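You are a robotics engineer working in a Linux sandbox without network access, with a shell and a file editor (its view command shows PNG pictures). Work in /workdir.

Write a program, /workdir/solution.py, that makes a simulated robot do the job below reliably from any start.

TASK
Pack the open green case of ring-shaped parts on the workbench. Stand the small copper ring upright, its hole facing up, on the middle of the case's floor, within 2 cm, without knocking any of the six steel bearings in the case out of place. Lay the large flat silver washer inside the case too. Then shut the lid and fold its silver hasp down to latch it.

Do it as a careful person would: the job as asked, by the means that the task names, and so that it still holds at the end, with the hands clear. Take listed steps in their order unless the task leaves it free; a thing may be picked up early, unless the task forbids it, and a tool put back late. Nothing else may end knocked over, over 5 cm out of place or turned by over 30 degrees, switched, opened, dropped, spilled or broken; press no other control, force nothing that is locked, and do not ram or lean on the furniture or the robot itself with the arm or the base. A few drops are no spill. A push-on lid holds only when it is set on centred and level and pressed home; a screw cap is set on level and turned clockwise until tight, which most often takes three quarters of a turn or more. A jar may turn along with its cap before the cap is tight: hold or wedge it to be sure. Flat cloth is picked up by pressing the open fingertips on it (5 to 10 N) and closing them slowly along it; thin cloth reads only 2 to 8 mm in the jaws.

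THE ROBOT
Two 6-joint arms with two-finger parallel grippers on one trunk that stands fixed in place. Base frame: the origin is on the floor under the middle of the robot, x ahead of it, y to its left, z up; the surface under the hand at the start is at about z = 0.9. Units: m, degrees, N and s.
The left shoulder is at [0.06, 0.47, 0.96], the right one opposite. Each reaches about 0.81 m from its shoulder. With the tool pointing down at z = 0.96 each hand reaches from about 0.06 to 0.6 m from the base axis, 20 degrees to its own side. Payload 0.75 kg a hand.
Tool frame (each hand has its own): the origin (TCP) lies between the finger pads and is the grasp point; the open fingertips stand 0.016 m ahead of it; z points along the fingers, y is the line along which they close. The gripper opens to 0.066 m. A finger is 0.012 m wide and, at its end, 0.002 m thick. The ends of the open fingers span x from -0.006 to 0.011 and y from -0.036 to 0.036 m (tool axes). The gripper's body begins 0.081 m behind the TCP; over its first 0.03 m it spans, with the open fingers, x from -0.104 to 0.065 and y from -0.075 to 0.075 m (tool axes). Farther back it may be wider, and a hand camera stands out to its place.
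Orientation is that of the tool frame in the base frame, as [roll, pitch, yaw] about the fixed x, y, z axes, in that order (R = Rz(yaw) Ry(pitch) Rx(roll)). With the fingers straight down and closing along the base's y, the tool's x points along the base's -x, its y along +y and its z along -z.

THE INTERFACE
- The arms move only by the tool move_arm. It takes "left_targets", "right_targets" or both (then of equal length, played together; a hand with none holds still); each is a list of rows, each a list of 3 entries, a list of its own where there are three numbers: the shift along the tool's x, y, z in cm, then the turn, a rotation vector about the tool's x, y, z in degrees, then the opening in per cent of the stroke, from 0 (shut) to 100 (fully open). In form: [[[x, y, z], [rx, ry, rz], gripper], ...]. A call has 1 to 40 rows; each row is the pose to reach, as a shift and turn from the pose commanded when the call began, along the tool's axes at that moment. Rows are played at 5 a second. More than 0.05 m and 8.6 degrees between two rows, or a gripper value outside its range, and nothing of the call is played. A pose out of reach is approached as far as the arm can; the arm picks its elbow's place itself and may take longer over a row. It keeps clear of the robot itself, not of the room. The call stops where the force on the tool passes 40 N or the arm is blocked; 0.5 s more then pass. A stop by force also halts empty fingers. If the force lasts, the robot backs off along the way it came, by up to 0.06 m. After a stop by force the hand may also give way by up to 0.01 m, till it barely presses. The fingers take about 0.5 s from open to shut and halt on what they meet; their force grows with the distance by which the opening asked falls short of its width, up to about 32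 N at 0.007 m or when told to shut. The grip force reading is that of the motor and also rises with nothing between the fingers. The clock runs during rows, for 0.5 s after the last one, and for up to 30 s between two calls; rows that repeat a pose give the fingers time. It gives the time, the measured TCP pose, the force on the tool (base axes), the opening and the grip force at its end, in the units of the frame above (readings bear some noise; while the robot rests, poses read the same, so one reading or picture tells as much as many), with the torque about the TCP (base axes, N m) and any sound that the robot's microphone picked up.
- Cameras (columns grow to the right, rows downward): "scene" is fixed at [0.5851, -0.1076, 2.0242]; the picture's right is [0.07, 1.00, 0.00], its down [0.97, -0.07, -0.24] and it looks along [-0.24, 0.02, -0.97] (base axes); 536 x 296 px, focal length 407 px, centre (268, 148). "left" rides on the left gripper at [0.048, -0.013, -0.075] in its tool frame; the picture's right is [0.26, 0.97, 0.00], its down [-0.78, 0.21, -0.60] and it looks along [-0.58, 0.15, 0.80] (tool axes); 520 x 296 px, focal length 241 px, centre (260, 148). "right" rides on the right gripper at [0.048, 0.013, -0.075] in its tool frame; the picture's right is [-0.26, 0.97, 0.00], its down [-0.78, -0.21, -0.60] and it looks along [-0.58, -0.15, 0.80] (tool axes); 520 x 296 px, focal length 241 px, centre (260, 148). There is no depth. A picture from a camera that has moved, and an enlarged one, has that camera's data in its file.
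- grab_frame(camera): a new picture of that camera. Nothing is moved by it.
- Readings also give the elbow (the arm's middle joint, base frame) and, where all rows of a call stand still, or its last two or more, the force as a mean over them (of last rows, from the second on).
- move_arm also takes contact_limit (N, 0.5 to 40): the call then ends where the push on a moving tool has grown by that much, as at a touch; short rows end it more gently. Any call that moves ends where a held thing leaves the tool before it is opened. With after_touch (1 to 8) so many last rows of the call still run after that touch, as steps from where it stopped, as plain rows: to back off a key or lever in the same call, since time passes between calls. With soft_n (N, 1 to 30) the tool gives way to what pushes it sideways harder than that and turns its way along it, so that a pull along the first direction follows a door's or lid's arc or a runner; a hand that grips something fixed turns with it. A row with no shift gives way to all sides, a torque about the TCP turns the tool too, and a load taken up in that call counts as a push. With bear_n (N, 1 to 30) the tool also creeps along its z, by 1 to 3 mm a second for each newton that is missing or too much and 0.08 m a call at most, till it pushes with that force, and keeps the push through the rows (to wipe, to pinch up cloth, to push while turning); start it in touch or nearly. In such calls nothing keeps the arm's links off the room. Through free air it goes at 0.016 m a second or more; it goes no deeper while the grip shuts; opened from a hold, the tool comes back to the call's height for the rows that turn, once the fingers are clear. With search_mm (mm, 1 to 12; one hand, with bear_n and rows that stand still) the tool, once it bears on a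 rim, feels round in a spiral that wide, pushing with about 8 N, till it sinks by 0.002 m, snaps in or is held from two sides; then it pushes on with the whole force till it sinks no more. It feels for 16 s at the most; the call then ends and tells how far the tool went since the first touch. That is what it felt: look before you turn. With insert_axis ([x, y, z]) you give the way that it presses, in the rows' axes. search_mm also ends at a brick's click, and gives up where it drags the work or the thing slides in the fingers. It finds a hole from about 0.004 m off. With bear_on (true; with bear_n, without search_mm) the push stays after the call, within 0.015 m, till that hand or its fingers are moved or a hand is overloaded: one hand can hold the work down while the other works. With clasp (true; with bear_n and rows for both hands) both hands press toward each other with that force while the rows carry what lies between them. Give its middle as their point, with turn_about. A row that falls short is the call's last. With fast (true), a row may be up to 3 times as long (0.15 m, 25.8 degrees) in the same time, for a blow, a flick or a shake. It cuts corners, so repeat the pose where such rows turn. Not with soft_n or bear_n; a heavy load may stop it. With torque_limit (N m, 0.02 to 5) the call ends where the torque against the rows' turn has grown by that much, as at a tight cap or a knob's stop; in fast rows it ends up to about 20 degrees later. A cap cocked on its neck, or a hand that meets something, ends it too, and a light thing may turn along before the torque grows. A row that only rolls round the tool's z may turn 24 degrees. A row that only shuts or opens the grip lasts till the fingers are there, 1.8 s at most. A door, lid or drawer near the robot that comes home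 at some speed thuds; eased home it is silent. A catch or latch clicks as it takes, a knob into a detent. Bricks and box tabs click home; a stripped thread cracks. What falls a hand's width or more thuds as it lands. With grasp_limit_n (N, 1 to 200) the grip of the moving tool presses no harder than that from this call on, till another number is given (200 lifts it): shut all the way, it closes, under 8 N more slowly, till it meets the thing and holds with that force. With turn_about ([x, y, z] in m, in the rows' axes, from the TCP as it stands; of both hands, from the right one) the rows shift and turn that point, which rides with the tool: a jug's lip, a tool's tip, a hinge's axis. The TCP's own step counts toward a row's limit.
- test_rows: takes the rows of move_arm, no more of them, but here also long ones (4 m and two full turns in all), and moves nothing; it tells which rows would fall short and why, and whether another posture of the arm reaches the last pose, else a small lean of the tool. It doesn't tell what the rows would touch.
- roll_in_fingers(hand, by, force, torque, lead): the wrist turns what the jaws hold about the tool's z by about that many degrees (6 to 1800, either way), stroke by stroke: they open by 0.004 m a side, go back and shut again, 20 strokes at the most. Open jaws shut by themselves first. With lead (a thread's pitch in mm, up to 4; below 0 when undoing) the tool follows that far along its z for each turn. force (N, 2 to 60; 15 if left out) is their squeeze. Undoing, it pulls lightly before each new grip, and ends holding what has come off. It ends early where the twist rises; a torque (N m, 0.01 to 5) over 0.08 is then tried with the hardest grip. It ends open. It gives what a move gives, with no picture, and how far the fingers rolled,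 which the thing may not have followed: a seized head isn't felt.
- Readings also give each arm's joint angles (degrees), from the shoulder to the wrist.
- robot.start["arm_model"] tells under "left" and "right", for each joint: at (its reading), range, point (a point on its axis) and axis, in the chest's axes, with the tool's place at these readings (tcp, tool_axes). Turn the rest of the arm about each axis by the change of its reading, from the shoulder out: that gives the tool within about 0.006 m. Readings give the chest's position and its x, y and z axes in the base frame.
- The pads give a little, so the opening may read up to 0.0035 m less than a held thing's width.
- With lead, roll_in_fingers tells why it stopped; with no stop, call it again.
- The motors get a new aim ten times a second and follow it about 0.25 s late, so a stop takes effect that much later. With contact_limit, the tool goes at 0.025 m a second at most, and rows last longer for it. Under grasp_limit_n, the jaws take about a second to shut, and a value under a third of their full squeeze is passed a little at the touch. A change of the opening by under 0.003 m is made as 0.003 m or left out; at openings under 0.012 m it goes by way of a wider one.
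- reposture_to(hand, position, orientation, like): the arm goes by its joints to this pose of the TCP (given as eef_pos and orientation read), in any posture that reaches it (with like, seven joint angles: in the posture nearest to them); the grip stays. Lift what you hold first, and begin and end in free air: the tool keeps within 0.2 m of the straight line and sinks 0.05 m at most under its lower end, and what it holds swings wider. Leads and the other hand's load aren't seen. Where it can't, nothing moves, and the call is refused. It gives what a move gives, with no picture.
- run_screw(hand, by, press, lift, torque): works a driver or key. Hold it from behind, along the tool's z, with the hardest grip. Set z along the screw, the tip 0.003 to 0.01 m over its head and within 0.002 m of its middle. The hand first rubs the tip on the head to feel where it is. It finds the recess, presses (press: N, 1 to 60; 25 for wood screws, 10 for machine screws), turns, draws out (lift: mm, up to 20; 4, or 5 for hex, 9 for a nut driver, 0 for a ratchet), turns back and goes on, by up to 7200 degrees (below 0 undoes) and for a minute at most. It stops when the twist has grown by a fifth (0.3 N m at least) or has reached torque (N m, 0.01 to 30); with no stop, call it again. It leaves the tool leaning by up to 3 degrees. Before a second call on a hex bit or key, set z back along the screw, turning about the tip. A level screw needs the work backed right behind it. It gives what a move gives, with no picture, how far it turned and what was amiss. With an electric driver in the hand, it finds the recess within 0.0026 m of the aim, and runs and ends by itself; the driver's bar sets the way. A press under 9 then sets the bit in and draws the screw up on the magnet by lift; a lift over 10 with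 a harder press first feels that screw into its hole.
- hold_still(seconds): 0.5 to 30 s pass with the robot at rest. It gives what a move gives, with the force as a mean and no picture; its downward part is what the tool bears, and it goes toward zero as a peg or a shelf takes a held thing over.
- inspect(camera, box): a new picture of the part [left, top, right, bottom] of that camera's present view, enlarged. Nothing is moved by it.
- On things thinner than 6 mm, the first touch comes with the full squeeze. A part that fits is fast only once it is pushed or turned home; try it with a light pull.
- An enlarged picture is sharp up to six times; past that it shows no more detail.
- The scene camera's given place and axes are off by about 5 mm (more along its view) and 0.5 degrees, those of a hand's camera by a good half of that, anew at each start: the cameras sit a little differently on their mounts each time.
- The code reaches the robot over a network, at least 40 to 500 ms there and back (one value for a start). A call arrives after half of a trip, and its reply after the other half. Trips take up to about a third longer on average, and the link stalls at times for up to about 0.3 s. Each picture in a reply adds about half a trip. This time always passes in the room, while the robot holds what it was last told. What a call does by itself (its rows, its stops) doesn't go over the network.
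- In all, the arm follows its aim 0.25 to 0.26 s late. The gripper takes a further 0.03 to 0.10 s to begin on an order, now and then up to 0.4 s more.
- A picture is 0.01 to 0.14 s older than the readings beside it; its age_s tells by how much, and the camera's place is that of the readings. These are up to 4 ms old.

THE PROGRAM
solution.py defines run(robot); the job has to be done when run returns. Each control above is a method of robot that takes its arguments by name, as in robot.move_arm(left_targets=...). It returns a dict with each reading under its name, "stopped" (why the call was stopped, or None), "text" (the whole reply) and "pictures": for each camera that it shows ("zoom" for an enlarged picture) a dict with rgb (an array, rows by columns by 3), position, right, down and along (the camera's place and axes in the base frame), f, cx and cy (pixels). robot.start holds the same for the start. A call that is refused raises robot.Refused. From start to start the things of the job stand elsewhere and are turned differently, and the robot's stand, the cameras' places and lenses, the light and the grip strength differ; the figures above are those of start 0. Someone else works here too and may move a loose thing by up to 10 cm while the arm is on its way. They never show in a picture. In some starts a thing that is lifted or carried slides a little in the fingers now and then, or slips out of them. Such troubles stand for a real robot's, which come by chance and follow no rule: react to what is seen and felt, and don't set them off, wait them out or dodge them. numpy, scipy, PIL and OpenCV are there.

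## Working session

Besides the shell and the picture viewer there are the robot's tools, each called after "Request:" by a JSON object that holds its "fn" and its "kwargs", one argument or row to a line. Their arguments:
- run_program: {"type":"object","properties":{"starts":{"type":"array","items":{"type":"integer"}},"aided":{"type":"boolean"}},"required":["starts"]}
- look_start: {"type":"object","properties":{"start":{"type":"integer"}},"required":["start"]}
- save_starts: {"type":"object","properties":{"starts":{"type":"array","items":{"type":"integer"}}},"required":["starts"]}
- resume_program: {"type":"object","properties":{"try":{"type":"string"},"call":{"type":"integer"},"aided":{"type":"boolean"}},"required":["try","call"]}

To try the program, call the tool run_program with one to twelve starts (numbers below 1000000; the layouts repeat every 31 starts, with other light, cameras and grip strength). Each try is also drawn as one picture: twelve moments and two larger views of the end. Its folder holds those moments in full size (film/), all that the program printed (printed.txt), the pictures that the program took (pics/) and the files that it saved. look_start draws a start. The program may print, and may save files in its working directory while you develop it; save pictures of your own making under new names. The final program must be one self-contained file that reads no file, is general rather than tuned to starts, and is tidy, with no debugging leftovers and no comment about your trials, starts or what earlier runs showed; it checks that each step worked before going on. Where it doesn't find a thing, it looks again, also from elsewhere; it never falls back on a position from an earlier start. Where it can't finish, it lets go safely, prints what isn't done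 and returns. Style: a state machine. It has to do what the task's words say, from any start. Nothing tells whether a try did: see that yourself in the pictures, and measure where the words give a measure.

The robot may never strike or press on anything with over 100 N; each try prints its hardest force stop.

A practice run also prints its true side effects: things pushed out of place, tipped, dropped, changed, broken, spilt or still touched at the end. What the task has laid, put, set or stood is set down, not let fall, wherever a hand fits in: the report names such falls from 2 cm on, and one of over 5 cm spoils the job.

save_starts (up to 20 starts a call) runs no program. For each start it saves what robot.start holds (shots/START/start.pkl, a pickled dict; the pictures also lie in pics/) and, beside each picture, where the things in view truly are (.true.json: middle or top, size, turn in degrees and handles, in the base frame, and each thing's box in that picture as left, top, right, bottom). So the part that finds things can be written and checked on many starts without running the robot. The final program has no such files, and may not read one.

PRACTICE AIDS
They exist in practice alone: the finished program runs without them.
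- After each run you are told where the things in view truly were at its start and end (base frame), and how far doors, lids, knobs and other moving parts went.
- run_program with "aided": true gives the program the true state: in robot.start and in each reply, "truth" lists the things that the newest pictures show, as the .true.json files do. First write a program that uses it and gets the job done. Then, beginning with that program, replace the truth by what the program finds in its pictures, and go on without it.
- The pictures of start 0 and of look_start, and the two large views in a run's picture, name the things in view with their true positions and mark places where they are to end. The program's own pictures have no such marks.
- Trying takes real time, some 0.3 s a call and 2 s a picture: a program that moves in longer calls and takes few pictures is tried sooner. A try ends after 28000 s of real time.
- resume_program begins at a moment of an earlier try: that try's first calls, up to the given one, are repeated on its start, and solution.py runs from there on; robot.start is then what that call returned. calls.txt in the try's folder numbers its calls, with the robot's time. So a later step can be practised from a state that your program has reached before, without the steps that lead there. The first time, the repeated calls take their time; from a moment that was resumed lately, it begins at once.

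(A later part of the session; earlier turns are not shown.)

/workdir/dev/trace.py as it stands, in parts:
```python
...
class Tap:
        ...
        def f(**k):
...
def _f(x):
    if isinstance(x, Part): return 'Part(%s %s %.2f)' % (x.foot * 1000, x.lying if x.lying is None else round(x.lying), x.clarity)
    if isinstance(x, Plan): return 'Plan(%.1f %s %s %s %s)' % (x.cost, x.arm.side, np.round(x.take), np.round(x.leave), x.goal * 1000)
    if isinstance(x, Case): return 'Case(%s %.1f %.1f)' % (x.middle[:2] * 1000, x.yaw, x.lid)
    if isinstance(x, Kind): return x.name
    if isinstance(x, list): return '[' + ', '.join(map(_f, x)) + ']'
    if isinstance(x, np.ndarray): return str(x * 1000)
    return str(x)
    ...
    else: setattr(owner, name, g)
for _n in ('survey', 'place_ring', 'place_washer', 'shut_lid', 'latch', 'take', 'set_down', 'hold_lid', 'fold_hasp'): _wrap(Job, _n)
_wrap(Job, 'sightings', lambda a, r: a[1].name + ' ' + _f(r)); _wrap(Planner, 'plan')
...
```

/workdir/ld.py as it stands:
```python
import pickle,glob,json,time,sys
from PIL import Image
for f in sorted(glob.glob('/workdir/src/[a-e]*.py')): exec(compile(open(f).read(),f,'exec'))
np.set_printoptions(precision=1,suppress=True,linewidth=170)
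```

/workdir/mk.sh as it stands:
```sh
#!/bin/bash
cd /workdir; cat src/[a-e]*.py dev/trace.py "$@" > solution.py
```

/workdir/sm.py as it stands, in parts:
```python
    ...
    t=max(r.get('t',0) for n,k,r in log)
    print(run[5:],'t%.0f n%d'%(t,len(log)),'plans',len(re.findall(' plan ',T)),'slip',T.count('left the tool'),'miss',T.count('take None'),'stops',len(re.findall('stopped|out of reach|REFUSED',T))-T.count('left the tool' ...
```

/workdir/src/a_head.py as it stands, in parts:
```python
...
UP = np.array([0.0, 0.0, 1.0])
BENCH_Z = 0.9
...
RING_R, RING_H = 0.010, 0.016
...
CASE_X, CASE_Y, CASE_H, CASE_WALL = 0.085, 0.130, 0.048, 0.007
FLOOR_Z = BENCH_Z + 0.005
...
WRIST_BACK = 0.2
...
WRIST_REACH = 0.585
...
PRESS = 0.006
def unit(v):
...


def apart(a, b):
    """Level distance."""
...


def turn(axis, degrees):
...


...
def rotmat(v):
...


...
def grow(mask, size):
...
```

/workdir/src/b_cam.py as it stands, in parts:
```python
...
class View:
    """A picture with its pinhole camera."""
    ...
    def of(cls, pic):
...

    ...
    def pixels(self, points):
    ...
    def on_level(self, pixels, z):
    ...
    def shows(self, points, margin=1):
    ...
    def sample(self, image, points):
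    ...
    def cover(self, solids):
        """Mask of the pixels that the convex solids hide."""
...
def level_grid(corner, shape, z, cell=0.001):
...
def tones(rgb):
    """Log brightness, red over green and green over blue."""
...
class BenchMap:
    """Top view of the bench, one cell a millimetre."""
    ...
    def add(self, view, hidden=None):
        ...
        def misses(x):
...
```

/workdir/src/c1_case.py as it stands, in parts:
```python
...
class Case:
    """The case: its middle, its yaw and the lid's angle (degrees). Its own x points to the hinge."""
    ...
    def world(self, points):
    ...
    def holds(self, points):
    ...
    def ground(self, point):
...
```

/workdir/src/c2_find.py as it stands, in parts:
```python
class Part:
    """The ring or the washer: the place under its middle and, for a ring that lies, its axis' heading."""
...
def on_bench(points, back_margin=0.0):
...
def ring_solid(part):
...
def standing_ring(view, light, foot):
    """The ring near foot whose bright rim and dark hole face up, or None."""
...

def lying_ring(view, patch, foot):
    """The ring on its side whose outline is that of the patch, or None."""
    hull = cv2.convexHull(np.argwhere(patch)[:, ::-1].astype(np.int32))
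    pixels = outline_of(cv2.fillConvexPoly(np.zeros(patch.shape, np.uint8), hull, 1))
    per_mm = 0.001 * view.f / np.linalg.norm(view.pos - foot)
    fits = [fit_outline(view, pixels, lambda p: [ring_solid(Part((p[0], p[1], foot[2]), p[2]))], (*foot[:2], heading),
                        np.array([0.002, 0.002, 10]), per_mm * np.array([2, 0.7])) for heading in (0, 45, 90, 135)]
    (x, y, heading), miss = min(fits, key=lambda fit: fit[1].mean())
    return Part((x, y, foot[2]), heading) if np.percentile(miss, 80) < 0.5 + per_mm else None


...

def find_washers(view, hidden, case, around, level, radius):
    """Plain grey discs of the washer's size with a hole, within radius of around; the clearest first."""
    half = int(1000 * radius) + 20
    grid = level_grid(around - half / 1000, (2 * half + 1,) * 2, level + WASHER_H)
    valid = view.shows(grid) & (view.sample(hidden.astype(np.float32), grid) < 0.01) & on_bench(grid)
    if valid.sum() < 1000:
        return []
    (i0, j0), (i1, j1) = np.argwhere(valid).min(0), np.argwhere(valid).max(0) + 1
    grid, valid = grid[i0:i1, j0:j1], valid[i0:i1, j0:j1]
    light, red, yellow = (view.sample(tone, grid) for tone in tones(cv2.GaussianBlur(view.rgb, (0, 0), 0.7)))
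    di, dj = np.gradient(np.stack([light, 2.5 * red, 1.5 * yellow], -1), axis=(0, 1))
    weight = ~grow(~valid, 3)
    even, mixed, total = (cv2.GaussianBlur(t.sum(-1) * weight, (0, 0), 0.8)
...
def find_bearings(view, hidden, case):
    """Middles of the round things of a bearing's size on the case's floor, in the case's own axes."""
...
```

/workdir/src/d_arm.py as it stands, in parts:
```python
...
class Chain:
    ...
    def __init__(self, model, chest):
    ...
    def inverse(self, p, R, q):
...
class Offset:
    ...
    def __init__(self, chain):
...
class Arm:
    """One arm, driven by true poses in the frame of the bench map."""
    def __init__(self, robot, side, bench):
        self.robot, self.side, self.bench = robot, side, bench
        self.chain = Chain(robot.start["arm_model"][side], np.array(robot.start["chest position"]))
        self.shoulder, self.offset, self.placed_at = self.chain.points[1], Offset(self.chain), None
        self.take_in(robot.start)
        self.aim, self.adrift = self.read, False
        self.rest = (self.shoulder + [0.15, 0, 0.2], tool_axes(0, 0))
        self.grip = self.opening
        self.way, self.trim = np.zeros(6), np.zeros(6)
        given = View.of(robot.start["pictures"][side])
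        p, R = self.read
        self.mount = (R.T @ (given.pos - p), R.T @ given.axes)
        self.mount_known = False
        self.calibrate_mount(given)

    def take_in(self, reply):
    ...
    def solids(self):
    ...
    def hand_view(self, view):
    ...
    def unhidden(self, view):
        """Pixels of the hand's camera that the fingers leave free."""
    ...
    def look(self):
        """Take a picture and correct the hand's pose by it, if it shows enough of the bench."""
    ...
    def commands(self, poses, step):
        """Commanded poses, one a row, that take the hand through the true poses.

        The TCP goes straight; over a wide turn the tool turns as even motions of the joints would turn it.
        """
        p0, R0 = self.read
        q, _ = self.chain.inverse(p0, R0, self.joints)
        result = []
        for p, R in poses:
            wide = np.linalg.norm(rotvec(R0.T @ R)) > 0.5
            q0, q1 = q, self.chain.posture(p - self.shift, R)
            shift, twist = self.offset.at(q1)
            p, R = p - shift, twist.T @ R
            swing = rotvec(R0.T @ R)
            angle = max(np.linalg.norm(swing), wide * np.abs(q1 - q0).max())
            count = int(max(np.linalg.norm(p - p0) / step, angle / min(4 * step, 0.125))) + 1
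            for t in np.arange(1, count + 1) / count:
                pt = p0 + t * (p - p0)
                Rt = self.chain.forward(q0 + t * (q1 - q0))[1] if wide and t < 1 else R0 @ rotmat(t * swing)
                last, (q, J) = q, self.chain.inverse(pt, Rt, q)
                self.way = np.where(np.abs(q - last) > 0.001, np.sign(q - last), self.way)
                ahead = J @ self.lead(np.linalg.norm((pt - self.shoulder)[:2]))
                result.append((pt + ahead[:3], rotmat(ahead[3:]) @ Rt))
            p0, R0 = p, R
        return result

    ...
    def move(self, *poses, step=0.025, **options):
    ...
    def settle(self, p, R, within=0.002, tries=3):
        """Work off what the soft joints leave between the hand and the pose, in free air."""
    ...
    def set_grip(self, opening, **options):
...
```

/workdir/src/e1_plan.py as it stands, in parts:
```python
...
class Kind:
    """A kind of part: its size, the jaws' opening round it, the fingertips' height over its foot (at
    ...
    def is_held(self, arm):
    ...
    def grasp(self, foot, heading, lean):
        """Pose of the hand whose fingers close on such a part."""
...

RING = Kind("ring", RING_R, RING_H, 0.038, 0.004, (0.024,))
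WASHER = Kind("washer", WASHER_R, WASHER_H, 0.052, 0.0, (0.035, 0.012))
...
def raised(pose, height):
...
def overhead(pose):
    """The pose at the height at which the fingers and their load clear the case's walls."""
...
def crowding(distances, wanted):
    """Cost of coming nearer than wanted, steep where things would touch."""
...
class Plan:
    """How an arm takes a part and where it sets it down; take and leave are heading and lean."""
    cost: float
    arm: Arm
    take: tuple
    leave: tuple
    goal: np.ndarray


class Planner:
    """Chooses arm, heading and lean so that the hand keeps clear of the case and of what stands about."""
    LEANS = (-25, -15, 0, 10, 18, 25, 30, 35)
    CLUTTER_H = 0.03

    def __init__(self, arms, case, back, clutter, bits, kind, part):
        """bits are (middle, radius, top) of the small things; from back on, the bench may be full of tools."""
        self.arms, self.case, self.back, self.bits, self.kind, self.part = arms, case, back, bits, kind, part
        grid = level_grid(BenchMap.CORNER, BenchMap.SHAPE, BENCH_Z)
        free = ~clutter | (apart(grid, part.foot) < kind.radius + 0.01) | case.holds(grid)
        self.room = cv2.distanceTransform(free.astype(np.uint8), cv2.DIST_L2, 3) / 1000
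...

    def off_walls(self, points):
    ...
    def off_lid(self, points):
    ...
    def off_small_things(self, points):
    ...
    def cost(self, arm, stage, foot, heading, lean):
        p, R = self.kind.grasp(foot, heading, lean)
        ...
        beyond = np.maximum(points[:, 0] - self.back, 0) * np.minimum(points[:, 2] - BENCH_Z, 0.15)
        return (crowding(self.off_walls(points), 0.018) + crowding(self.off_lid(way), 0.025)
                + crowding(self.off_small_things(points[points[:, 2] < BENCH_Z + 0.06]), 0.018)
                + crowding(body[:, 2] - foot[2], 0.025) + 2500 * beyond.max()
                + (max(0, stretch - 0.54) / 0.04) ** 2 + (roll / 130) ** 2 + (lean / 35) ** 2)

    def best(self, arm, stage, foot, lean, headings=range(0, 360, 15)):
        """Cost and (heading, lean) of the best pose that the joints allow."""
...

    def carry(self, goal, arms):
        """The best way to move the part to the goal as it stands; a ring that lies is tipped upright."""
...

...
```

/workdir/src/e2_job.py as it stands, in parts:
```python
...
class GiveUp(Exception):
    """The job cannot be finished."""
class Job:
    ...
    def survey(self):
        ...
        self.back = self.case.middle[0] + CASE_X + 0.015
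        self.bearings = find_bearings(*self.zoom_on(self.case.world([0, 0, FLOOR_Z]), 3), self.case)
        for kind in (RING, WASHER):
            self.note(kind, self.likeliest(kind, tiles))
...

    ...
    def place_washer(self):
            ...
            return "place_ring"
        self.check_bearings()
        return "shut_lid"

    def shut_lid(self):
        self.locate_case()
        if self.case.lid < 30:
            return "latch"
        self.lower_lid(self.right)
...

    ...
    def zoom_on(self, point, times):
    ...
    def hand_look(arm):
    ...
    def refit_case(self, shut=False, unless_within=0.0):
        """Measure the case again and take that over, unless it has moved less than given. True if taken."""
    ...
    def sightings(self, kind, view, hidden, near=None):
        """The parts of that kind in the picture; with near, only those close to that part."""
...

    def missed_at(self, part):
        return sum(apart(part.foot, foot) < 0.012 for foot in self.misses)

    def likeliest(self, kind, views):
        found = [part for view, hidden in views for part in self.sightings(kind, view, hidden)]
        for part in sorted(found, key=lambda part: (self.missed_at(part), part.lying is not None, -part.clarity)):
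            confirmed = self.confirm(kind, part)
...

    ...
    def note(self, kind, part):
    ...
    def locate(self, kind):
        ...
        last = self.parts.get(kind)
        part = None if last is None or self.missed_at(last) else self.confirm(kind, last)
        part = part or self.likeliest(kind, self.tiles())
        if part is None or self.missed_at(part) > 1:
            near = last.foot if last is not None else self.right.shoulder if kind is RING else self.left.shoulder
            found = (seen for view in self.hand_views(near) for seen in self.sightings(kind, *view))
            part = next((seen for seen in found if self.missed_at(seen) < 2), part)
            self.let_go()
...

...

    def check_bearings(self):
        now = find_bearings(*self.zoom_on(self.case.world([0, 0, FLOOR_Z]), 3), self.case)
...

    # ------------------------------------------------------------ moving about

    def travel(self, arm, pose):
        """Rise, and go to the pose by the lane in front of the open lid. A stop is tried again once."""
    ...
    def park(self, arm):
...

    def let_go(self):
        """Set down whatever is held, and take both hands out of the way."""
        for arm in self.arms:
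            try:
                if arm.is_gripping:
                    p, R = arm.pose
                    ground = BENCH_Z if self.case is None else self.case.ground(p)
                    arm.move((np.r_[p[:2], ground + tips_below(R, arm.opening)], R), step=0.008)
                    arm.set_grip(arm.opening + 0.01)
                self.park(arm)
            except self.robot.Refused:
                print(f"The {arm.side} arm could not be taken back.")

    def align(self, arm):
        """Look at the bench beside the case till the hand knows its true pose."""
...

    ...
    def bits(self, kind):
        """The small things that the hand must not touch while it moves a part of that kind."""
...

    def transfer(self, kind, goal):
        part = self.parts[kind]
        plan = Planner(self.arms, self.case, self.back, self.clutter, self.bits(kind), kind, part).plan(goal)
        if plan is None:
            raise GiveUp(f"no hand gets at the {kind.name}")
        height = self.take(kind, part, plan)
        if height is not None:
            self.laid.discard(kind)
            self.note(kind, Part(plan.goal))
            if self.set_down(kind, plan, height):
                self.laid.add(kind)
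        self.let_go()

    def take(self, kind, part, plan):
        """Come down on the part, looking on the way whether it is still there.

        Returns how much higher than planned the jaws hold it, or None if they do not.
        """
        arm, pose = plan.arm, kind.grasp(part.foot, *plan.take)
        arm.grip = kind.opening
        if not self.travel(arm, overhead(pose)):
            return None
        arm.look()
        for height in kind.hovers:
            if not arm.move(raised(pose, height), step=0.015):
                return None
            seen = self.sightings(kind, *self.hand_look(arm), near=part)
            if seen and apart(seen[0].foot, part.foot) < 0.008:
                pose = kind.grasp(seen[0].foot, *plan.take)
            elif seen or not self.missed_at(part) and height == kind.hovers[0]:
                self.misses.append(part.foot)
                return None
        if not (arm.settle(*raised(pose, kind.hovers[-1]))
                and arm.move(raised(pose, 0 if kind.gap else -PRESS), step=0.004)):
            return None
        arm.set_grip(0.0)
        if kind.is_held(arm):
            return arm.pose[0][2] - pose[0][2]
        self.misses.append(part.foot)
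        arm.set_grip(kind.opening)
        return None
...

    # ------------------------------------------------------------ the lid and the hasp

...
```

View /workdir/my/a.png

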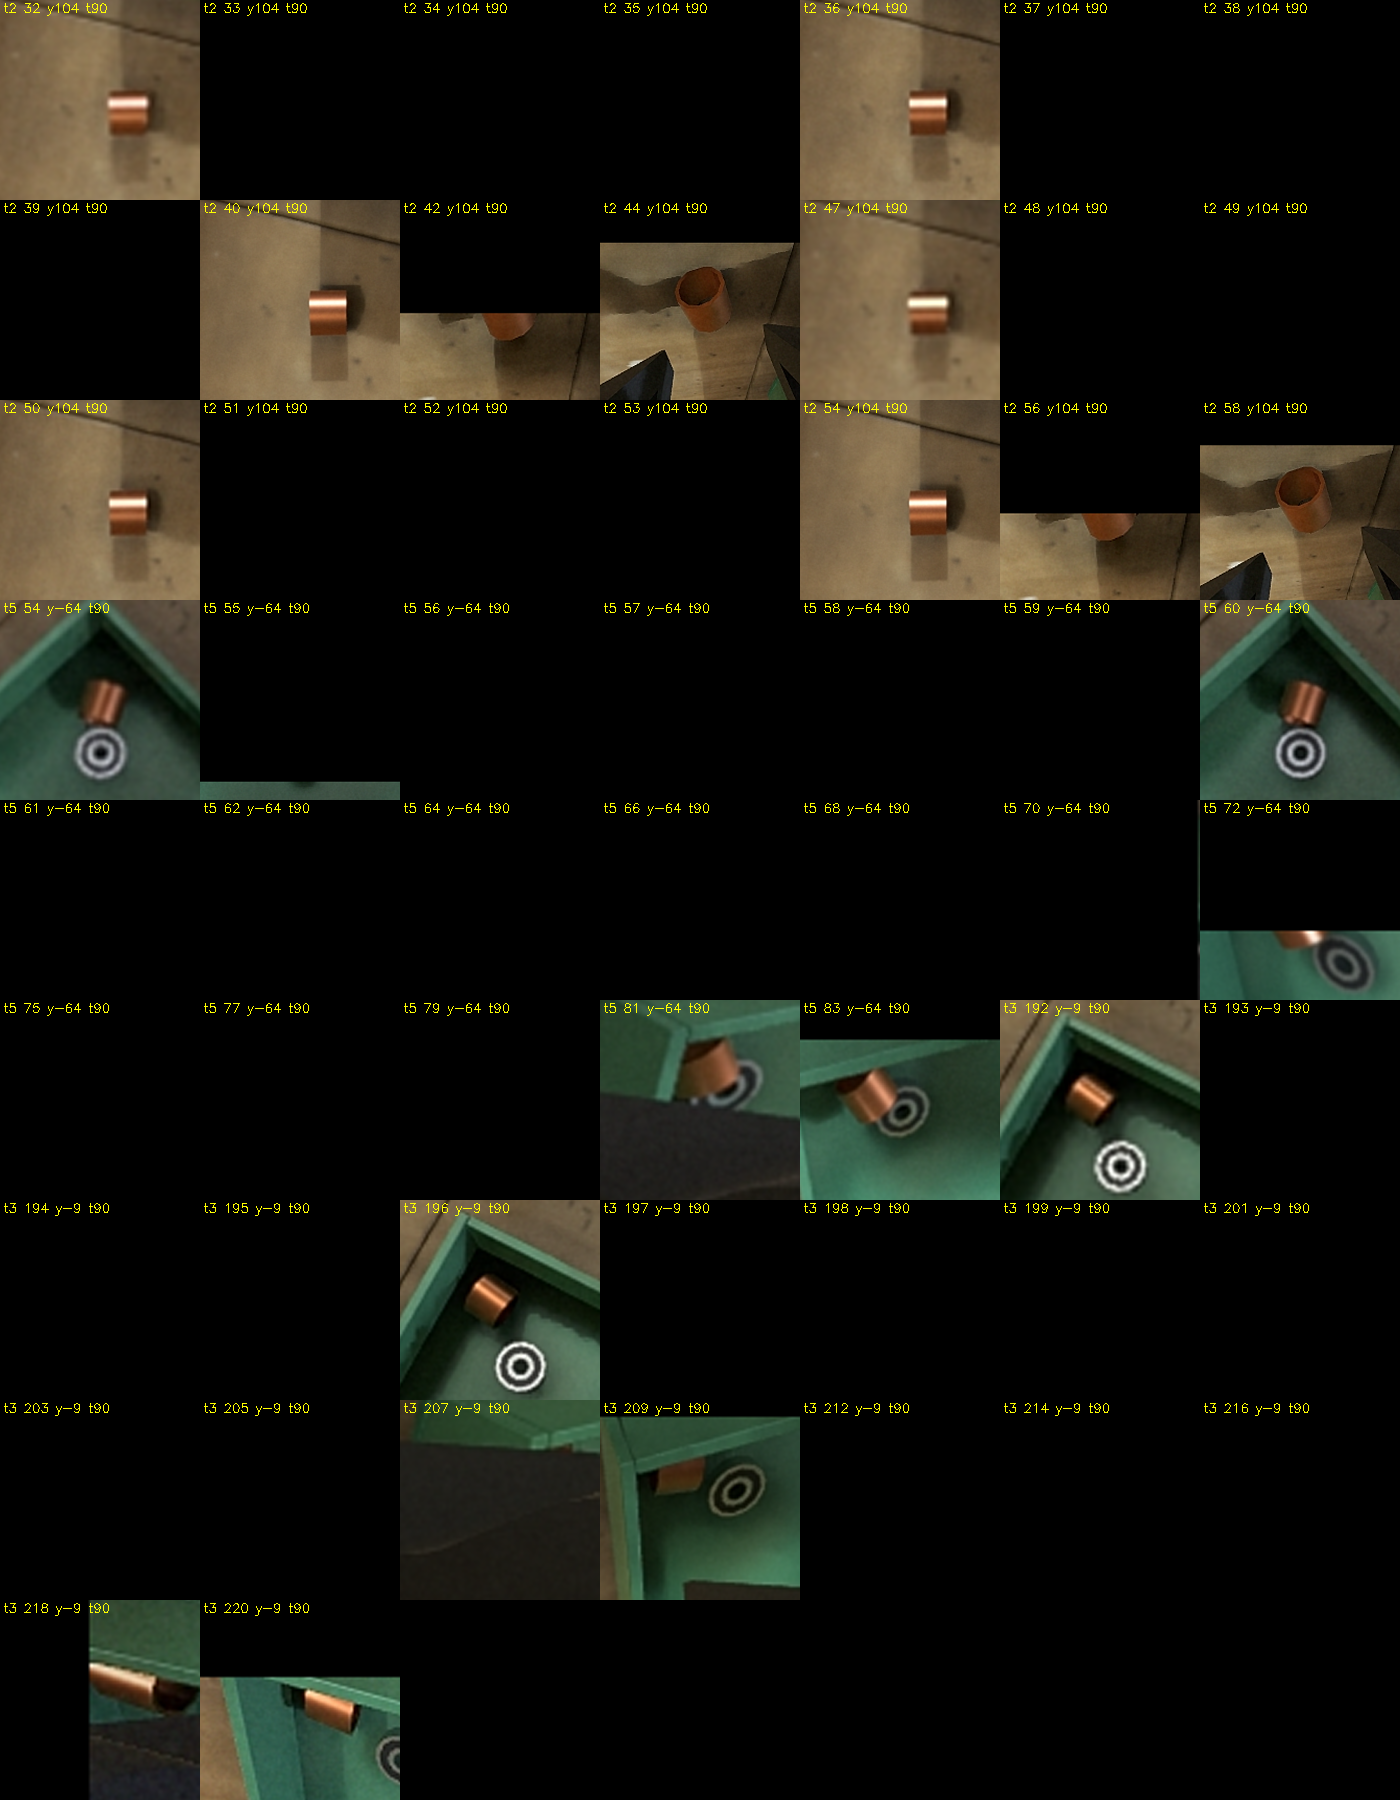

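```bash
cd /workdir && python - <<'E'
p='src/c2_find.py'; s=open(p).read()
old=s[s.index("def lying_ring("):s.index("def find_washers(")]
s=s.replace(old,'''def lying_ring(view, light, patch, ground):
    """The ring on its side that fills the patch, or None. Its axis runs along the streaks of light on it."""
    hull = cv2.convexHull(np.argwhere(patch)[:, ::-1].astype(np.int32))
    filled = cv2.fillConvexPoly(np.zeros(patch.shape, np.uint8), hull, 1) > 0
    middle = view.on_level(np.argwhere(filled).mean(0)[::-1], ground + RING_R)
    along, around = np.meshgrid(np.linspace(-0.3, 0.3, 7) * RING_H, np.linspace(-0.9, 0.9, 13))
    best, best_score = None, 0.0
    for heading in range(0, 180, 5):
        axis = turn("z", heading)[:, 0]
        across = unit(np.cross(axis, view.pos - middle))
        barrel = np.stack([along, RING_R * np.sin(around), RING_R * np.cos(around)], -1)
        shade = view.sample(light, middle + barrel @ np.stack([axis, across, np.cross(across, axis)]))
        ring = Part(middle - UP * RING_R, heading)
        model = view.cover([ring_solid(ring)])
        overlap = (model & filled).sum() / (model | filled).sum()
        score = overlap - 0.5 * shade.std(1).mean() / (shade.std() + 0.03)
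        if overlap > 0.6 and score > best_score:
            best, best_score = ring, score
    return best


def find_rings(view, hidden, case):
    """All copper patches of the ring's size and shape."""
    light, red, yellow = tones(cv2.GaussianBlur(view.rgb, (0, 0), 0.6))
    wood = ~hidden & (red > 0) & (yellow > 0.05)
    redder = red - (np.median(red[wood]) if wood.mean() > 0.1 else 0.15)
    copper = (redder > 0.2) & (yellow < 1.6 * red) & ~hidden
    per_mm = 0.001 * view.f / (view.pos[2] - BENCH_Z)
    count, labels, stats, centres = cv2.connectedComponentsWithStats(grow(copper, 3 + 2 * int(per_mm)).astype(np.uint8))
    rings = []
    for label in range(1, count):
        foot = view.on_level(centres[label], BENCH_Z + RING_H / 2)
        foot = view.on_level(centres[label], case.ground(foot) + RING_H / 2) - UP * RING_H / 2
        width = 2 * RING_R * view.f / np.linalg.norm(view.pos - foot)
        if not (on_bench(foot, 0.06) and 8 < width and 0.6 * width < stats[label, 2:4].max() < 2 * width + 3):
            continue
        patch = copper & (labels == label)
        ring = standing_ring(view, light, foot)
        if ring is None or np.mean(grow(view.cover([ring_solid(ring)]), 3 + int(width / 8))[patch]) < 0.85:
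            whole = not grow(patch, 5)[hidden].any() and view.shows(foot, 0.6 * width)
            ring = lying_ring(view, light, patch, foot[2]) if whole and redder[patch].max() > 0.35 else None
        if ring is not None:
            rings.append(ring)
    return rings


''')
open(p,'w').write(s)
E
cat > t_ly.py <<'E'
exec(open('ld.py').read())
import re
# rings found in all logged pictures that show the true ring; errors in the picture's own frame
def views(run):
    log=pickle.load(open(run+'/log.pkl','rb'))
    class Fake:
        start=log[0][2]
        def grab_frame(s,camera): return s.r
    rb=Fake(); b=BenchMap(); arms={s:Arm(rb,s,b) for s in('left','right')}
    T=open(run+'/trace.txt').read()
    looks={int(m[0]):(m[1],np.array(m[2].split(),float)/1000,rotmat(np.radians(np.array(m[3].split(),float)))) for m in re.findall(r'(?m)^(\d+) t\d+ look (\w+) \w+ \[(.*?)\] \[(.*?)\]',T)}
    cases={int(m[0]):Case(*(np.array(m[1].split(),float)/1000),float(m[2]),float(m[3])) for m in re.findall(r'(?m)^(\d+) t\d+ find_case Case\(\[(.*?)\] (\S+) (\S+)\)',T)}
    case=cases[min(cases)]; off=None
    for i,(n,k,r) in enumerate(log):
        if 'left_eef_pos' in r:
            for a in arms.values(): a.take_in(r)
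        case=cases.get(i,case)
        c=[t for t in r.get('truth',[]) if t['name']=='bearing case']
        if c and (off is None or i in cases): off=case.middle[:2]-np.array((c[0].get('centre') or c[0]['top'])[:2])
        if i==0 or off is None: continue
        for cam,p in r.get('pictures',{}).items():
            v=View.of(p)
            if i in looks:
                a=arms[looks[i][0]]; a.shift,a.twist=looks[i][1:]; v=a.hand_view(v); hid=~a.unhidden(v)
            else: hid=v.cover(arms['left'].solids()+arms['right'].solids())
            yield i,cam,v,hid,case,off,r['truth']
if __name__=='__main__':
  for run in sorted(sum([glob.glob('runs/%s*'%a) for a in sys.argv[2:]],[])):
    for i,cam,v,hid,case,off,truth in views(run):
        t=[t for t in truth if 'ferrule' in t['name']]
        if not t or t[0]['centre'][2]>0.92 or (sys.argv[1]=='lying')!=(45<t[0]['tilt']<135): continue
        t=t[0]; P=np.array(t['centre'])+np.r_[off,0]; F=find_rings(v,hid,case)
        vis=v.shows(P,10) and not hid[tuple(v.pixels(P).astype(int)[::-1])]
        near=[f for f in F if apart(f.foot,P)<0.015]; far=[f for f in F if apart(f.foot,P)>=0.015]
        ok=bool(near) and all((f.lying is None) if sys.argv[1]!='lying' else f.lying is not None and abs((f.lying-t['yaw'])%180-90)<12 for f in near)
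        if (vis and not ok) or (near and not ok) or far or sys.argv[1]=='lying' and vis:
            print(run[5:],i,cam,'%.1fpx/mm'%(v.f/np.linalg.norm(P-v.pos)/1000),'ok' if ok else 'BAD',[((f.foot-P)[:2]*1000,None if f.lying is None else (f.lying-t['yaw'])%180-90) for f in near],'far',[(f.foot[:2]*1000,f.lying,round(f.clarity,2)) for f in far])
E
python t_ly.py lying 015 | sed 's/array//g'; echo; python t_ly.py standing 015 | sed 's/array//g;s/np.float32//g' | cut -c1-140
```

```text
015_start2 32 zoom 0.6px/mm BAD [] far []
015_start2 36 zoom 1.0px/mm BAD [(([ 1.1, -2.7]), -69.0)] far []
015_start2 40 zoom 2.1px/mm ok [(([-0.1,  0.6]), 1.0)] far []
015_start2 44 right 2.2px/mm ok [(([-2.8, -0.6]), 1.0)] far []
015_start2 47 zoom 0.6px/mm BAD [] far []
015_start2 50 zoom 1.0px/mm BAD [(([ 0.9, -2.7]), -79.0)] far []
015_start2 54 zoom 2.1px/mm ok [(([-0.4,  0.4]), 1.0)] far []
015_start2 58 right 2.2px/mm ok [(([-3.1, -0.8]), -4.0)] far []
015_start3 54 zoom 0.6px/mm ok [(([-0.5, -0.4]), -1.0)] far []
015_start3 57 zoom 0.9px/mm ok [(([-0.5, -0.3]), -1.0)] far []
015_start3 59 zoom 0.9px/mm ok [(([-0.5, -0.3]), -1.0)] far []
015_start3 63 zoom 2.0px/mm ok [(([-0.5, -0.4]), -1.0)] far []
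015_start3 67 right 2.1px/mm ok [(([-2.4, -2.1]), -1.0)] far []
015_start3 70 zoom 0.6px/mm ok [(([-0.5, -0.5]), -1.0)] far []
015_start3 72 zoom 0.9px/mm ok [(([-0.4, -0.3]), -1.0)] far []
015_start3 74 zoom 0.9px/mm ok [(([-0.4, -0.3]), -1.0)] far []
015_start3 78 zoom 2.0px/mm ok [(([-0.6, -0.5]), -1.0)] far []
015_start3 82 right 2.1px/mm ok [(([-2.2, -2. ]), -1.0)] far []
015_start3 113 zoom 0.6px/mm ok [(([0.1, 1.2]), -9.0)] far []
015_start3 116 zoom 0.9px/mm ok [(([0.1, 0.8]), 1.0)] far []
015_start3 118 zoom 0.9px/mm ok [(([0. , 0.8]), 1.0)] far []
015_start3 122 zoom 2.0px/mm ok [(([-0.1,  0.7]), 1.0)] far []
015_start3 126 right 2.2px/mm ok [(([-2. , -0.7]), 1.0)] far []
015_start3 192 zoom 0.6px/mm ok [(([-3.9, -1.6]), -1.0)] far []
015_start3 196 zoom 0.9px/mm ok [(([-2.5, -0.7]), -1.0)] far []
015_start3 209 right 1.0px/mm BAD [] far []
015_start3 220 left 1.0px/mm BAD [] far []
015_start5 54 zoom 0.6px/mm ok [(([-1.9,  0.6]), -1.0)] far []
015_start5 60 zoom 1.0px/mm ok [(([-1.3,  1.1]), -1.0)] far []
015_start5 83 right 1.0px/mm BAD [(([1.4, 1.8]), -81.0)] far []

015_start0 55 zoom 0.6px/mm BAD [] far []
015_start0 57 zoom 0.6px/mm BAD [] far []
015_start0 70 zoom 0.6px/mm BAD [] far []
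015_start0 78 zoom 0.6px/mm BAD [] far []
015_start0 80 zoom 0.6px/mm BAD [] far []
015_start0 83 zoom 0.6px/mm BAD [] far []
015_start0 86 zoom 0.6px/mm BAD [] far []
015_start0 93 zoom 0.6px/mm BAD [] far []
015_start0 96 zoom 0.6px/mm BAD [] far []
015_start0 103 zoom 0.6px/mm BAD [] far []
015_start0 106 zoom 0.6px/mm BAD [] far []
015_start0 113 zoom 0.6px/mm BAD [] far []
015_start0 116 zoom 0.6px/mm BAD [] far []
015_start0 123 zoom 0.6px/mm BAD [] far []
015_start0 126 zoom 0.6px/mm BAD [] far []
015_start2 9 scene 0.4px/mm BAD [] far []
015_start2 115 zoom 1.0px/mm ok [(([ 0.3, -0.3]), None)] far [(([259.2, -88.6]), None, (0.32))]
015_start2 137 zoom 0.6px/mm BAD [] far []
015_start2 139 zoom 0.6px/mm BAD [] far []
015_start2 154 zoom 0.6px/mm BAD [] far []
015_start2 166 left 1.0px/mm BAD [] far []
015_start2 169 zoom 0.6px/mm BAD [] far []
015_start2 180 left 1.0px/mm BAD [] far []
015_start2 182 left 1.0px/mm BAD [] far []
015_start2 188 zoom 0.6px/mm BAD [] far []
015_start2 197 zoom 0.6px/mm BAD [] far []
015_start2 199 zoom 0.6px/mm BAD [] far []
015_start2 202 zoom 0.6px/mm BAD [] far []
015_start2 205 zoom 0.6px/mm BAD [] far []
015_start2 213 zoom 0.6px/mm BAD [] far []
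015_start2 216 zoom 0.6px/mm BAD [] far []
015_start2 222 zoom 0.6px/mm BAD [] far []
015_start2 225 zoom 0.6px/mm BAD [] far []
015_start2 232 zoom 0.6px/mm BAD [] far []
015_start2 235 zoom 0.6px/mm BAD [] far []
015_start2 242 zoom 0.6px/mm BAD [] far []
015_start2 245 zoom 0.6px/mm BAD [] far []
015_start3 10 scene 0.3px/mm BAD [] far []
015_start3 41 left 2.0px/mm ok [(([-0.1, -2.1]), None)] far [(([ 602.4, -412.3]), 135, 0.0)]
015_start3 100 left 2.0px/mm ok [(([-0.7, -0.9]), None)] far [(([ 604.3, -416.2]), 120, 0.0)]
015_start3 143 left 2.0px/mm ok [(([ 0.3, -0.8]), None)] far [(([ 596.8, -408. ]), 135, 0.0)]
015_start4 57 zoom 0.6px/mm BAD [] far []
015_start4 59 zoom 0.6px/mm BAD [] far []
015_start4 71 zoom 0.6px/mm BAD [] far []
015_start4 79 zoom 0.6px/mm BAD [] far []
015_start4 81 zoom 0.6px/mm BAD [] far []
015_start4 94 zoom 0.6px/mm BAD [] far []
015_start4 97 zoom 0.6px/mm BAD [] far []
015_start4 104 zoom 0.6px/mm BAD [] far []
015_start4 107 zoom 0.6px/mm BAD [] far []
015_start4 115 zoom 0.6px/mm BAD [] far []
015_start4 118 zoom 0.6px/mm BAD [] far []
015_start4 125 zoom 0.6px/mm BAD [] far []
015_start4 128 zoom 0.6px/mm BAD [] far []
015_start5 10 scene 0.3px/mm BAD [] far []
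015_start6 10 scene 0.3px/mm BAD [] far []
015_start6 55 zoom 0.5px/mm BAD [] far []
015_start6 57 zoom 0.5px/mm BAD [] far []
015_start6 70 zoom 0.5px/mm BAD [] far []
015_start6 78 zoom 0.5px/mm BAD [] far []
015_start6 80 zoom 0.5px/mm BAD [] far []
015_start6 82 zoom 0.9px/mm BAD [] far []
015_start6 83 zoom 0.5px/mm BAD [] far []
015_start6 86 zoom 0.5px/mm BAD [] far []
015_start6 93 zoom 0.5px/mm BAD [] far []
015_start6 94 zoom 0.5px/mm BAD [] far []
015_start6 96 zoom 0.5px/mm BAD [] far []
015_start6 100 left 0.9px/mm BAD [] far []
015_start6 106 left 0.9px/mm BAD [] far []
015_start6 113 left 0.9px/mm BAD [] far []
```

```bash
cd /workdir && python - <<'E'
p='src/e1_plan.py'; s=open(p).read()
s=s.replace('RING = Kind("ring", RING_R, RING_H, 0.038, 0.004, (0.024,))','RING = Kind("ring", RING_R, RING_H, 0.038, 0.002, (0.026,))')
s=s.replace('''    def __init__(self, arms, case, back, clutter, bits, kind, part):
        """bits are (middle, radius, top) of the small things; from back on, the bench may be full of tools."""
        self.arms, self.case, self.back, self.bits, self.kind, self.part = arms, case, back, bits, kind, part
''','''    def __init__(self, arms, case, back, clutter, bits, kind, part, failed):
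        """From back on the bench may be full of tools. bits are the small things as (middle, radius, top);
        failed are the headings with which the part was missed before."""
        self.arms, self.case, self.back, self.bits = arms, case, back, bits
        self.kind, self.part, self.failed = kind, part, failed
''')
s=s.replace('''        return (crowding(self.off_walls(points), 0.018)''','''        repeats = sum(stage == "take" and np.cos(np.radians(heading - other)) > 0.8 for other in self.failed)
        return (crowding(self.off_walls(points), 0.018)''')
s=s.replace("(roll / 130) ** 2 + (lean / 35) ** 2)","(roll / 130) ** 2 + (lean / 35) ** 2 + 2 * repeats)")
s=s.replace("def best(self, arm, stage, foot, lean, headings=range(0, 360, 15)):","def best(self, arm, stage, foot, lean, headings):")
s=s.replace("    LEANS = (-25, -15, 0, 10, 18, 25, 30, 35)\n","    LEANS = (-25, -15, 0, 10, 18, 25, 30, 35)\n    HEADINGS = range(0, 360, 15)\n")
old=s[s.index("    def carry(self, goal, arms):"):]
s=s.replace(old,'''    def grips(self):
        """Headings and lean to take the part, lean to leave it, and a cost.

        A ring that lies is tipped upright between the two leans, or else only brought into the open.
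        """
        if self.part.lying is None:
            return [(self.HEADINGS, lean, lean, 0) for lean in self.LEANS]
        square = self.part.lying + np.arange(0, 360, 90)
        return ([(square[::2], lean, lean - np.sign(lean) * 66, 0) for lean in (-35, -28, 28, 35)]
                + [(square, lean, lean, 8) for lean in self.LEANS])

    def carry(self, goal):
        """The best way for one arm to move the part to the goal, or None."""
        plans = []
        for arm in self.arms:
            for headings, lean, final_lean, extra in self.grips():
                first, take = self.best(arm, "take", self.part.foot, lean, headings)
                if take is not None:
                    second, leave = self.best(arm, "leave", goal, final_lean, self.HEADINGS)
                    plans.append(Plan(first + second + extra, arm, take, leave, goal))
        return min((plan for plan in plans if plan.cost < np.inf), key=lambda plan: plan.cost, default=None)

    def open_spot(self):
        """A free place on the bench beside the case that both arms reach well, near the part."""
        spots = level_grid((0.30, -0.3), (8, 31), BENCH_Z, 0.02).reshape(-1, 3)
        room = np.min([self.off_walls(spots), self.off_lid(spots + 0.1 * UP), self.off_small_things(spots)], 0)
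        far = np.max([apart(spots, arm.shoulder) for arm in self.arms], 0)
        cost = 30 * np.maximum(0.065 - room, 0) + 10 * np.maximum(far - 0.56, 0) + apart(spots, self.part.foot)
        return spots[np.argmin(cost + 10 * self.case.holds(spots))]

    def gate(self, plan):
        """The place over the case's wall from which the part gets to its goal without passing over anything."""
        def cost(gate):
            way = np.linspace(gate, plan.goal, 20)
            room = min((apart(way, middle).min() - radius for middle, radius, _ in self.bits), default=1)
            stretch = plan.arm.stretch(*overhead(self.kind.grasp(gate, *plan.leave)))
            length = apart(self.part.foot, gate) + apart(gate, plan.goal)
            return length + 20 * max(0, 0.022 - room) + 50 * max(0, stretch - WRIST_REACH + 0.01)

        if self.case.holds(self.part.foot) or not self.case.holds(plan.goal):
            return plan.goal
        gates = [(0, -CASE_Y), (0, CASE_Y)] + [(-CASE_X, y) for y in np.linspace(-0.12, 0.12, 25)]
        return min((self.case.world([x, y, FLOOR_Z]) for x, y in gates), key=cost)

    def plan(self, goal):
        """Straight to the goal if one arm does that well, else to a place where the other arm takes over."""
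        plan = self.carry(goal) if self.part.lying is None else None
        spot = self.open_spot()
        if plan is None or plan.cost > 9 and apart(spot, self.part.foot) > 0.03:
            relay = self.carry(spot)
            if plan is None or relay is not None and relay.cost + 6 < plan.cost:
                plan = relay
        if plan is not None:
            plan.gate = self.gate(plan)
        return plan

''')
s=s.replace('''    """How an arm takes a part and where it sets it down; take and leave are heading and lean."""''','''    """How an arm takes a part and brings it by the gate to the goal; take and leave are heading and lean."""''')
s=s.replace("    goal: np.ndarray\n","    goal: np.ndarray\n    gate: np.ndarray = None\n")
open(p,'w').write(s)

p='src/d_arm.py'; s=open(p).read()
s=s.replace('''                last, (q, J) = q, self.chain.inverse(pt, Rt, q)
''','''                wrist = pt - WRIST_BACK * Rt[:, 2] - self.shoulder
                pt = pt - unit(wrist) * max(0, np.linalg.norm(wrist) - WRIST_REACH - 0.005)
                last, (q, J) = q, self.chain.inverse(pt, Rt, q)
''')
s=s.replace('''        self.grip = self.opening
''','''        self.grip, self.taken_at = self.opening, None
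''')
open(p,'w').write(s)

p='src/e2_job.py'; s=open(p).read()
s=s.replace('''        self.check_bearings()
        return "shut_lid"
''','''        unseen = len(self.bearings) - self.bearings_in_place()
        if unseen:
            print(f"{unseen} of the bearings are no longer seen in their places.")
        return "shut_lid"
''')
s=s.replace('''        if self.case.lid < 30:
            return "latch"''','''        if self.case.lid < 30 or self.bearings and not self.bearings_in_place():
            return "latch"''')
s=s.replace('''        self.bearings = find_bearings(*self.zoom_on(self.case.world([0, 0, FLOOR_Z]), 3), self.case)
''','''        self.bearings = self.see_bearings()
''')
old=s[s.index("    def check_bearings(self):"):s.index("    # ------------------------------------------------------------ moving about")]
s=s.replace(old,'''    def see_bearings(self):
        return find_bearings(*self.zoom_on(self.case.world([0, 0, FLOOR_Z]), 3), self.case)

    def bearings_in_place(self):
        now = self.see_bearings()
        return sum(any(apart(was, bearing) < 0.008 for bearing in now) for was in self.bearings)

''')
s=s.replace('''    def missed_at(self, part):
        return sum(apart(part.foot, foot) < 0.012 for foot in self.misses)
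''','''    def misses_at(self, part):
        """Headings with which a hand has failed to take something at the part's place."""
        return [heading for foot, heading in self.misses if apart(part.foot, foot) < 0.012]
''')
s=s.replace("(self.missed_at(part), part.lying is not None, -part.clarity)","(len(self.misses_at(part)), -part.clarity)")
s=s.replace("last is None or self.missed_at(last)","last is None or self.misses_at(last)")
s=s.replace("self.missed_at(part) > 1","len(self.misses_at(part)) == 3").replace("self.missed_at(seen) < 2","not self.misses_at(seen)")
old=s[s.index("    def let_go(self):"):s.index("    def align(self, arm):")]
s=s.replace(old,'''    def let_go(self):
        """Put whatever is held back where it was taken, and take both hands out of the way."""
        for arm in self.arms:
            try:
                if arm.is_gripping:
                    self.travel(arm, overhead(arm.taken_at))
                    arm.move(raised(arm.taken_at, -PRESS), step=0.008)
                    arm.set_grip(arm.opening + 0.01)
                self.park(arm)
            except self.robot.Refused:
                print(f"The {arm.side} arm could not be taken back.")

''')
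old=s[s.index("    def transfer(self, kind, goal):"):s.index("    # ------------------------------------------------------------ the lid and the hasp")]
s=s.replace(old,'''    def transfer(self, kind, goal):
        """Move the part to the goal, or as far toward it as one arm can."""
        part = self.parts[kind]
        plan = Planner(self.arms, self.case, self.back, self.clutter, self.bits(kind), kind, part,
                       self.misses_at(part)).plan(goal)
        if plan is None:
            raise GiveUp(f"no hand gets at the {kind.name}")
        if not self.take(kind, part, plan):
            self.misses.append((part.foot, plan.take[0]))
        else:
            self.laid.discard(kind)
            if self.carry(kind, plan) and self.set_down(kind, part, plan):
                self.laid.add(kind)
                self.note(kind, Part(plan.goal))
        self.let_go()

    def take(self, kind, part, plan):
        """Come down on the part, looking on the way whether it is still there. True if the jaws hold it."""
        arm, pose = plan.arm, kind.grasp(part.foot, *plan.take)
        arm.grip = kind.opening
        if not self.travel(arm, overhead(pose)):
            return False
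        arm.look()
        for height in kind.hovers:
            if not arm.move(raised(pose, height), step=0.015):
                return False
            seen = self.sightings(kind, *self.hand_look(arm), near=part)
            if seen and apart(seen[0].foot, part.foot) < 0.008:
                pose = kind.grasp(seen[0].foot, *plan.take)
            elif seen or height == kind.hovers[0] and not self.misses_at(part):
                return False
        if not (arm.settle(*raised(pose, kind.hovers[-1]))
                and arm.move(raised(pose, 0 if kind.gap else -PRESS), step=0.004)):
            return False
        arm.set_grip(0.0)
        arm.taken_at = arm.pose
        if not kind.is_held(arm):
            arm.set_grip(kind.opening)
        return kind.is_held(arm)

    def carry(self, kind, plan):
        """Bring the part over its goal; a goal in the case follows the case. True if the part is still held."""
        arm, inside = plan.arm, self.case.holds(plan.goal)
        local = self.case.local([plan.gate, plan.goal])
        for _ in range(3):
            if not self.travel(arm, overhead(kind.grasp(plan.gate, *plan.leave))):
                return False
            if not (inside and self.refit_case(unless_within=0.008)):
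                arm.look()
                return arm.move(overhead(kind.grasp(plan.goal, *plan.leave))) and kind.is_held(arm)
            plan.gate, plan.goal = self.case.world(local)
        return False

    def set_down(self, kind, part, plan):
        """Lower the part till it bears on the ground, and let go. True if it was held till then."""
        arm = plan.arm
        grip_height = arm.taken_at[0][2] - kind.grasp(part.foot, *plan.take)[0][2]
        pose = raised(kind.grasp(plan.goal, *plan.leave), grip_height)
        if not (arm.move(raised(pose, 0.014), step=0.012) and arm.settle(*raised(pose, 0.014), 0.003, 2)):
            return False
        arm.move(raised(pose, -PRESS), step=0.004)
        if arm.pose[0][2] > pose[0][2] + 0.012:
            return False
        held = kind.is_held(arm)
        arm.set_grip(2 * kind.radius + 0.008)
        return held

''')
open(p,'w').write(s)

p='dev/trace.py'; s=open(p).read()
s=s.replace("'take', 'set_down',","'take', 'carry', 'set_down', 'bearings_in_place',").replace("np.round(x.leave), x.goal * 1000)","np.round(x.leave), np.r_[x.gate[:2], x.goal] * 1000)")
open(p,'w').write(s)
s=open('sm.py').read().replace("take None","take False"); open('sm.py','w').write(s)
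E
./mk.sh; cat t_plan.py
```

```text
exec(open('ld.py').read())
for s in range(31):
    st=pickle.load(open(f'shots/{s}/start.pkl','rb')); b=BenchMap(); v=View.of(st['pictures']['scene']); rb=type('R',(),{'start':st}); arms=[Arm(rb,x,b) for x in('left','right')]
    T={}
    for f in glob.glob(f'shots/{s}/pics/*.true.json'):
        d=json.load(open(f)); d=d if isinstance(d,list) else [x for x in d.values() if isinstance(x,list)][0]
        for t in d:
            if 'centre' in t: T[t['name']]=t
    y0=T['bearing case hasp']['centre'][1] if 'bearing case hasp' in T else T['bearing case']['centre'][1]; c=Case(0.45,y0,0,110); clutter=(apart(b.grid,np.array([0.4,y0-0.33,0]))<0.015)
    bits=[(c.world([x,y,0]),BEARING_R,FLOOR_Z+BEARING_H) for x in(-0.04,0.035) for y in(-0.08,0,0.08)]; out=f'{s} y0={y0}'
    t=time.time()
    for kind,name,goal in((RING,'copper ferrule',c.world([0,0,FLOOR_Z])),(WASHER,'fender washer',c.world([-0.002,0.05,FLOOR_Z]))):
        if name not in T: out+=' | ?'; continue
        part=Part(T[name]['centre'][:2]+[0.9]); out+=f' | {part.foot[:2].round(2).tolist()}'
        for _ in range(2):
            p=Planner(arms,c,0.55,clutter,bits+([(c.middle,RING_R,FLOOR_Z+RING_H)] if kind is WASHER else []),kind,part).plan(goal)
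            if p is None: out+=' NONE'; break
            out+=f' {p.arm.side[0]} {p.cost:.1f} {p.take} {p.leave[0]}'
            if p.goal is goal: break
            out+=f' via {p.goal[:2].round(2).tolist()}'; part=Part(p.goal)
    print(out,'%.1fs'%(time.time()-t))
```

```bash
cd /workdir && python - <<'E'
p='src/e2_job.py'; s=open(p).read()
s=s.replace('''        arm.taken_at = arm.pose
        if not kind.is_held(arm):
            arm.set_grip(kind.opening)
        return kind.is_held(arm)
''','''        arm.taken_at, held = arm.pose, kind.is_held(arm)
        if not held:
            arm.set_grip(kind.opening)
        return held
''')
open(p,'w').write(s)
s=open('t_plan.py').read().replace("kind,part).plan","kind,part,[]).plan").replace("{p.leave[0]}'","{p.leave[0]} g{np.round(c.local(p.gate)[:2]*1000).astype(int).tolist()}'"); open('t_plan.py','w').write(s)
E
./mk.sh; python t_plan.py | sed 's/np.float64//g'
```

```text
0 y0=0.05 | ? | [0.54, 0.24] l 13.7 (135, -25) 90 g[0, 130] 0.5s
1 y0=-0.05 | ? | [0.54, 0.24] l 8.3 (180, -25) 90 g[0, 130] 0.2s
2 y0=0.05 | [0.41, -0.13] r 4.3 (45, 35) 75 g[0, -130] | [0.52, 0.22] l 10.4 (120, -25) 90 g[0, 130] 0.7s
3 y0=0.1 | [0.46, -0.08] r 0.5 (45, 18) 60 g[-150, -120] via [0.3, -0.02] l 0.6 (300, 18) 345 g[-85, -80] | [0.37, 0.44] l 0.4 (0, 0) 270 g[0, 130] 0.9s
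4 y0=0.15 | ? | [0.34, 0.33] l 0.3 (330, 0) 270 g[0, 130] 0.3s
5 y0=0.05 | [0.55, -0.21] r 7.9 (180, -25) 165 g[-150, -70] via [0.3, -0.02] l 1.0 (300, 18) 345 g[-85, -70] | [0.31, 0.26] l 0.7 (315, 10) 270 g[0, 130] 0.9s
6 y0=-0.05 | [0.35, -0.27] r 1.0 (30, 18) 15 g[0, -130] | [0.49, 0.2] l 3.6 (300, 25) 315 g[0, 130] 0.5s
7 y0=0.05 | ? | [0.45, 0.24] l 0.7 (300, 10) 270 g[0, 130] 0.3s
8 y0=0.05 | [0.39, -0.21] r 4.3 (15, 35) 75 g[0, -130] | [0.35, 0.29] l 0.7 (330, 10) 270 g[0, 130] 0.5s
9 y0=0.05 | [0.34, -0.24] r 4.3 (45, 35) 75 g[0, -130] | [0.32, 0.36] l 0.7 (330, 10) 270 g[0, 130] 0.5s
10 y0=0.05 | [0.4, -0.23] r 4.8 (315, 35) 75 g[0, -130] | [0.33, 0.27] l 0.7 (330, 10) 270 g[0, 130] 0.5s
11 y0=-0.05 | [0.52, -0.26] r 3.4 (180, -25) 180 g[0, -130] | [0.42, 0.32] l 3.6 (330, 25) 315 g[0, 130] 0.5s
12 y0=0.05 | ? | [0.56, 0.31] l 13.5 (180, -25) 90 g[0, 130] 0.5s
13 y0=0.05 | [0.35, -0.28] r 4.3 (30, 35) 75 g[0, -130] | [0.48, 0.32] l 1.6 (300, 18) 270 g[0, 130] 0.5s
14 y0=0.05 | ? | [0.35, 0.35] l 0.7 (330, 10) 270 g[0, 130] 0.3s
15 y0=0.05 | [0.38, -0.21] r 4.3 (15, 35) 75 g[0, -130] | [0.46, 0.36] l 0.8 (300, 10) 270 g[0, 130] 0.5s
16 y0=0.1 | [0.45, -0.22] r 0.5 (30, 10) 60 g[-150, -120] via [0.3, -0.02] l 0.6 (300, 18) 345 g[-85, -80] | [0.52, 0.27] l 9.0 (135, -25) 90 g[0, 130] 1.0s
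17 y0=-0.05 | ? | [0.5, 0.25] l 4.1 (225, -25) 90 g[0, 130] 0.3s
18 y0=0.1 | ? | [0.54, 0.39] l 9.5 (195, -25) 90 g[0, 130] 0.5s
19 y0=0.1 | [0.36, -0.22] r 0.3 (0, 10) 60 g[-150, -120] via [0.3, -0.02] l 0.6 (300, 18) 345 g[-85, -80] | [0.51, 0.39] l 3.3 (210, -25) 90 g[0, 130] 1.1s
20 y0=0.05 | [0.34, -0.29] r 4.3 (30, 35) 75 g[0, -130] | [0.42, 0.22] l 0.8 (285, 10) 270 g[0, 130] 0.5s
21 y0=0.05 | ? | [0.38, 0.3] l 0.7 (330, 10) 270 g[0, 130] 0.3s
22 y0=0.05 | ? | [0.46, 0.34] l 0.7 (315, 10) 270 g[0, 130] 0.3s
23 y0=0.1 | ? | [0.31, 0.38] l 0.4 (345, 0) 270 g[0, 130] 0.3s
24 y0=-0.05 | [0.5, -0.28] r 3.0 (150, -15) 195 g[0, -130] | [0.34, 0.24] l 3.5 (315, -25) 90 g[0, 130] 0.5s
25 y0=0.05 | [0.38, -0.18] r 4.3 (45, 35) 75 g[0, -130] | [0.31, 0.31] l 0.7 (330, 10) 270 g[0, 130] 0.5s
26 y0=0.05 | [0.33, -0.17] r 4.3 (45, 35) 75 g[0, -130] | [0.42, 0.31] l 0.7 (330, 10) 270 g[0, 130] 0.5s
27 y0=0.05 | ? | [0.44, 0.29] l 0.7 (330, 10) 270 g[0, 130] 0.3s
28 y0=0.05 | [0.42, -0.23] r 5.0 (300, 35) 75 g[0, -130] | [0.38, 0.4] l 0.7 (345, 10) 270 g[0, 130] 0.5s
29 y0=0.1 | [0.39, -0.11] r 0.2 (45, 10) 60 g[-150, -120] via [0.3, -0.02] l 0.6 (300, 18) 345 g[-85, -80] | [0.43, 0.36] l 0.4 (330, 0) 270 g[0, 130] 1.0s
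30 y0=0.05 | ? | [0.43, 0.39] l 0.7 (345, 10) 270 g[0, 130] 0.3s
```

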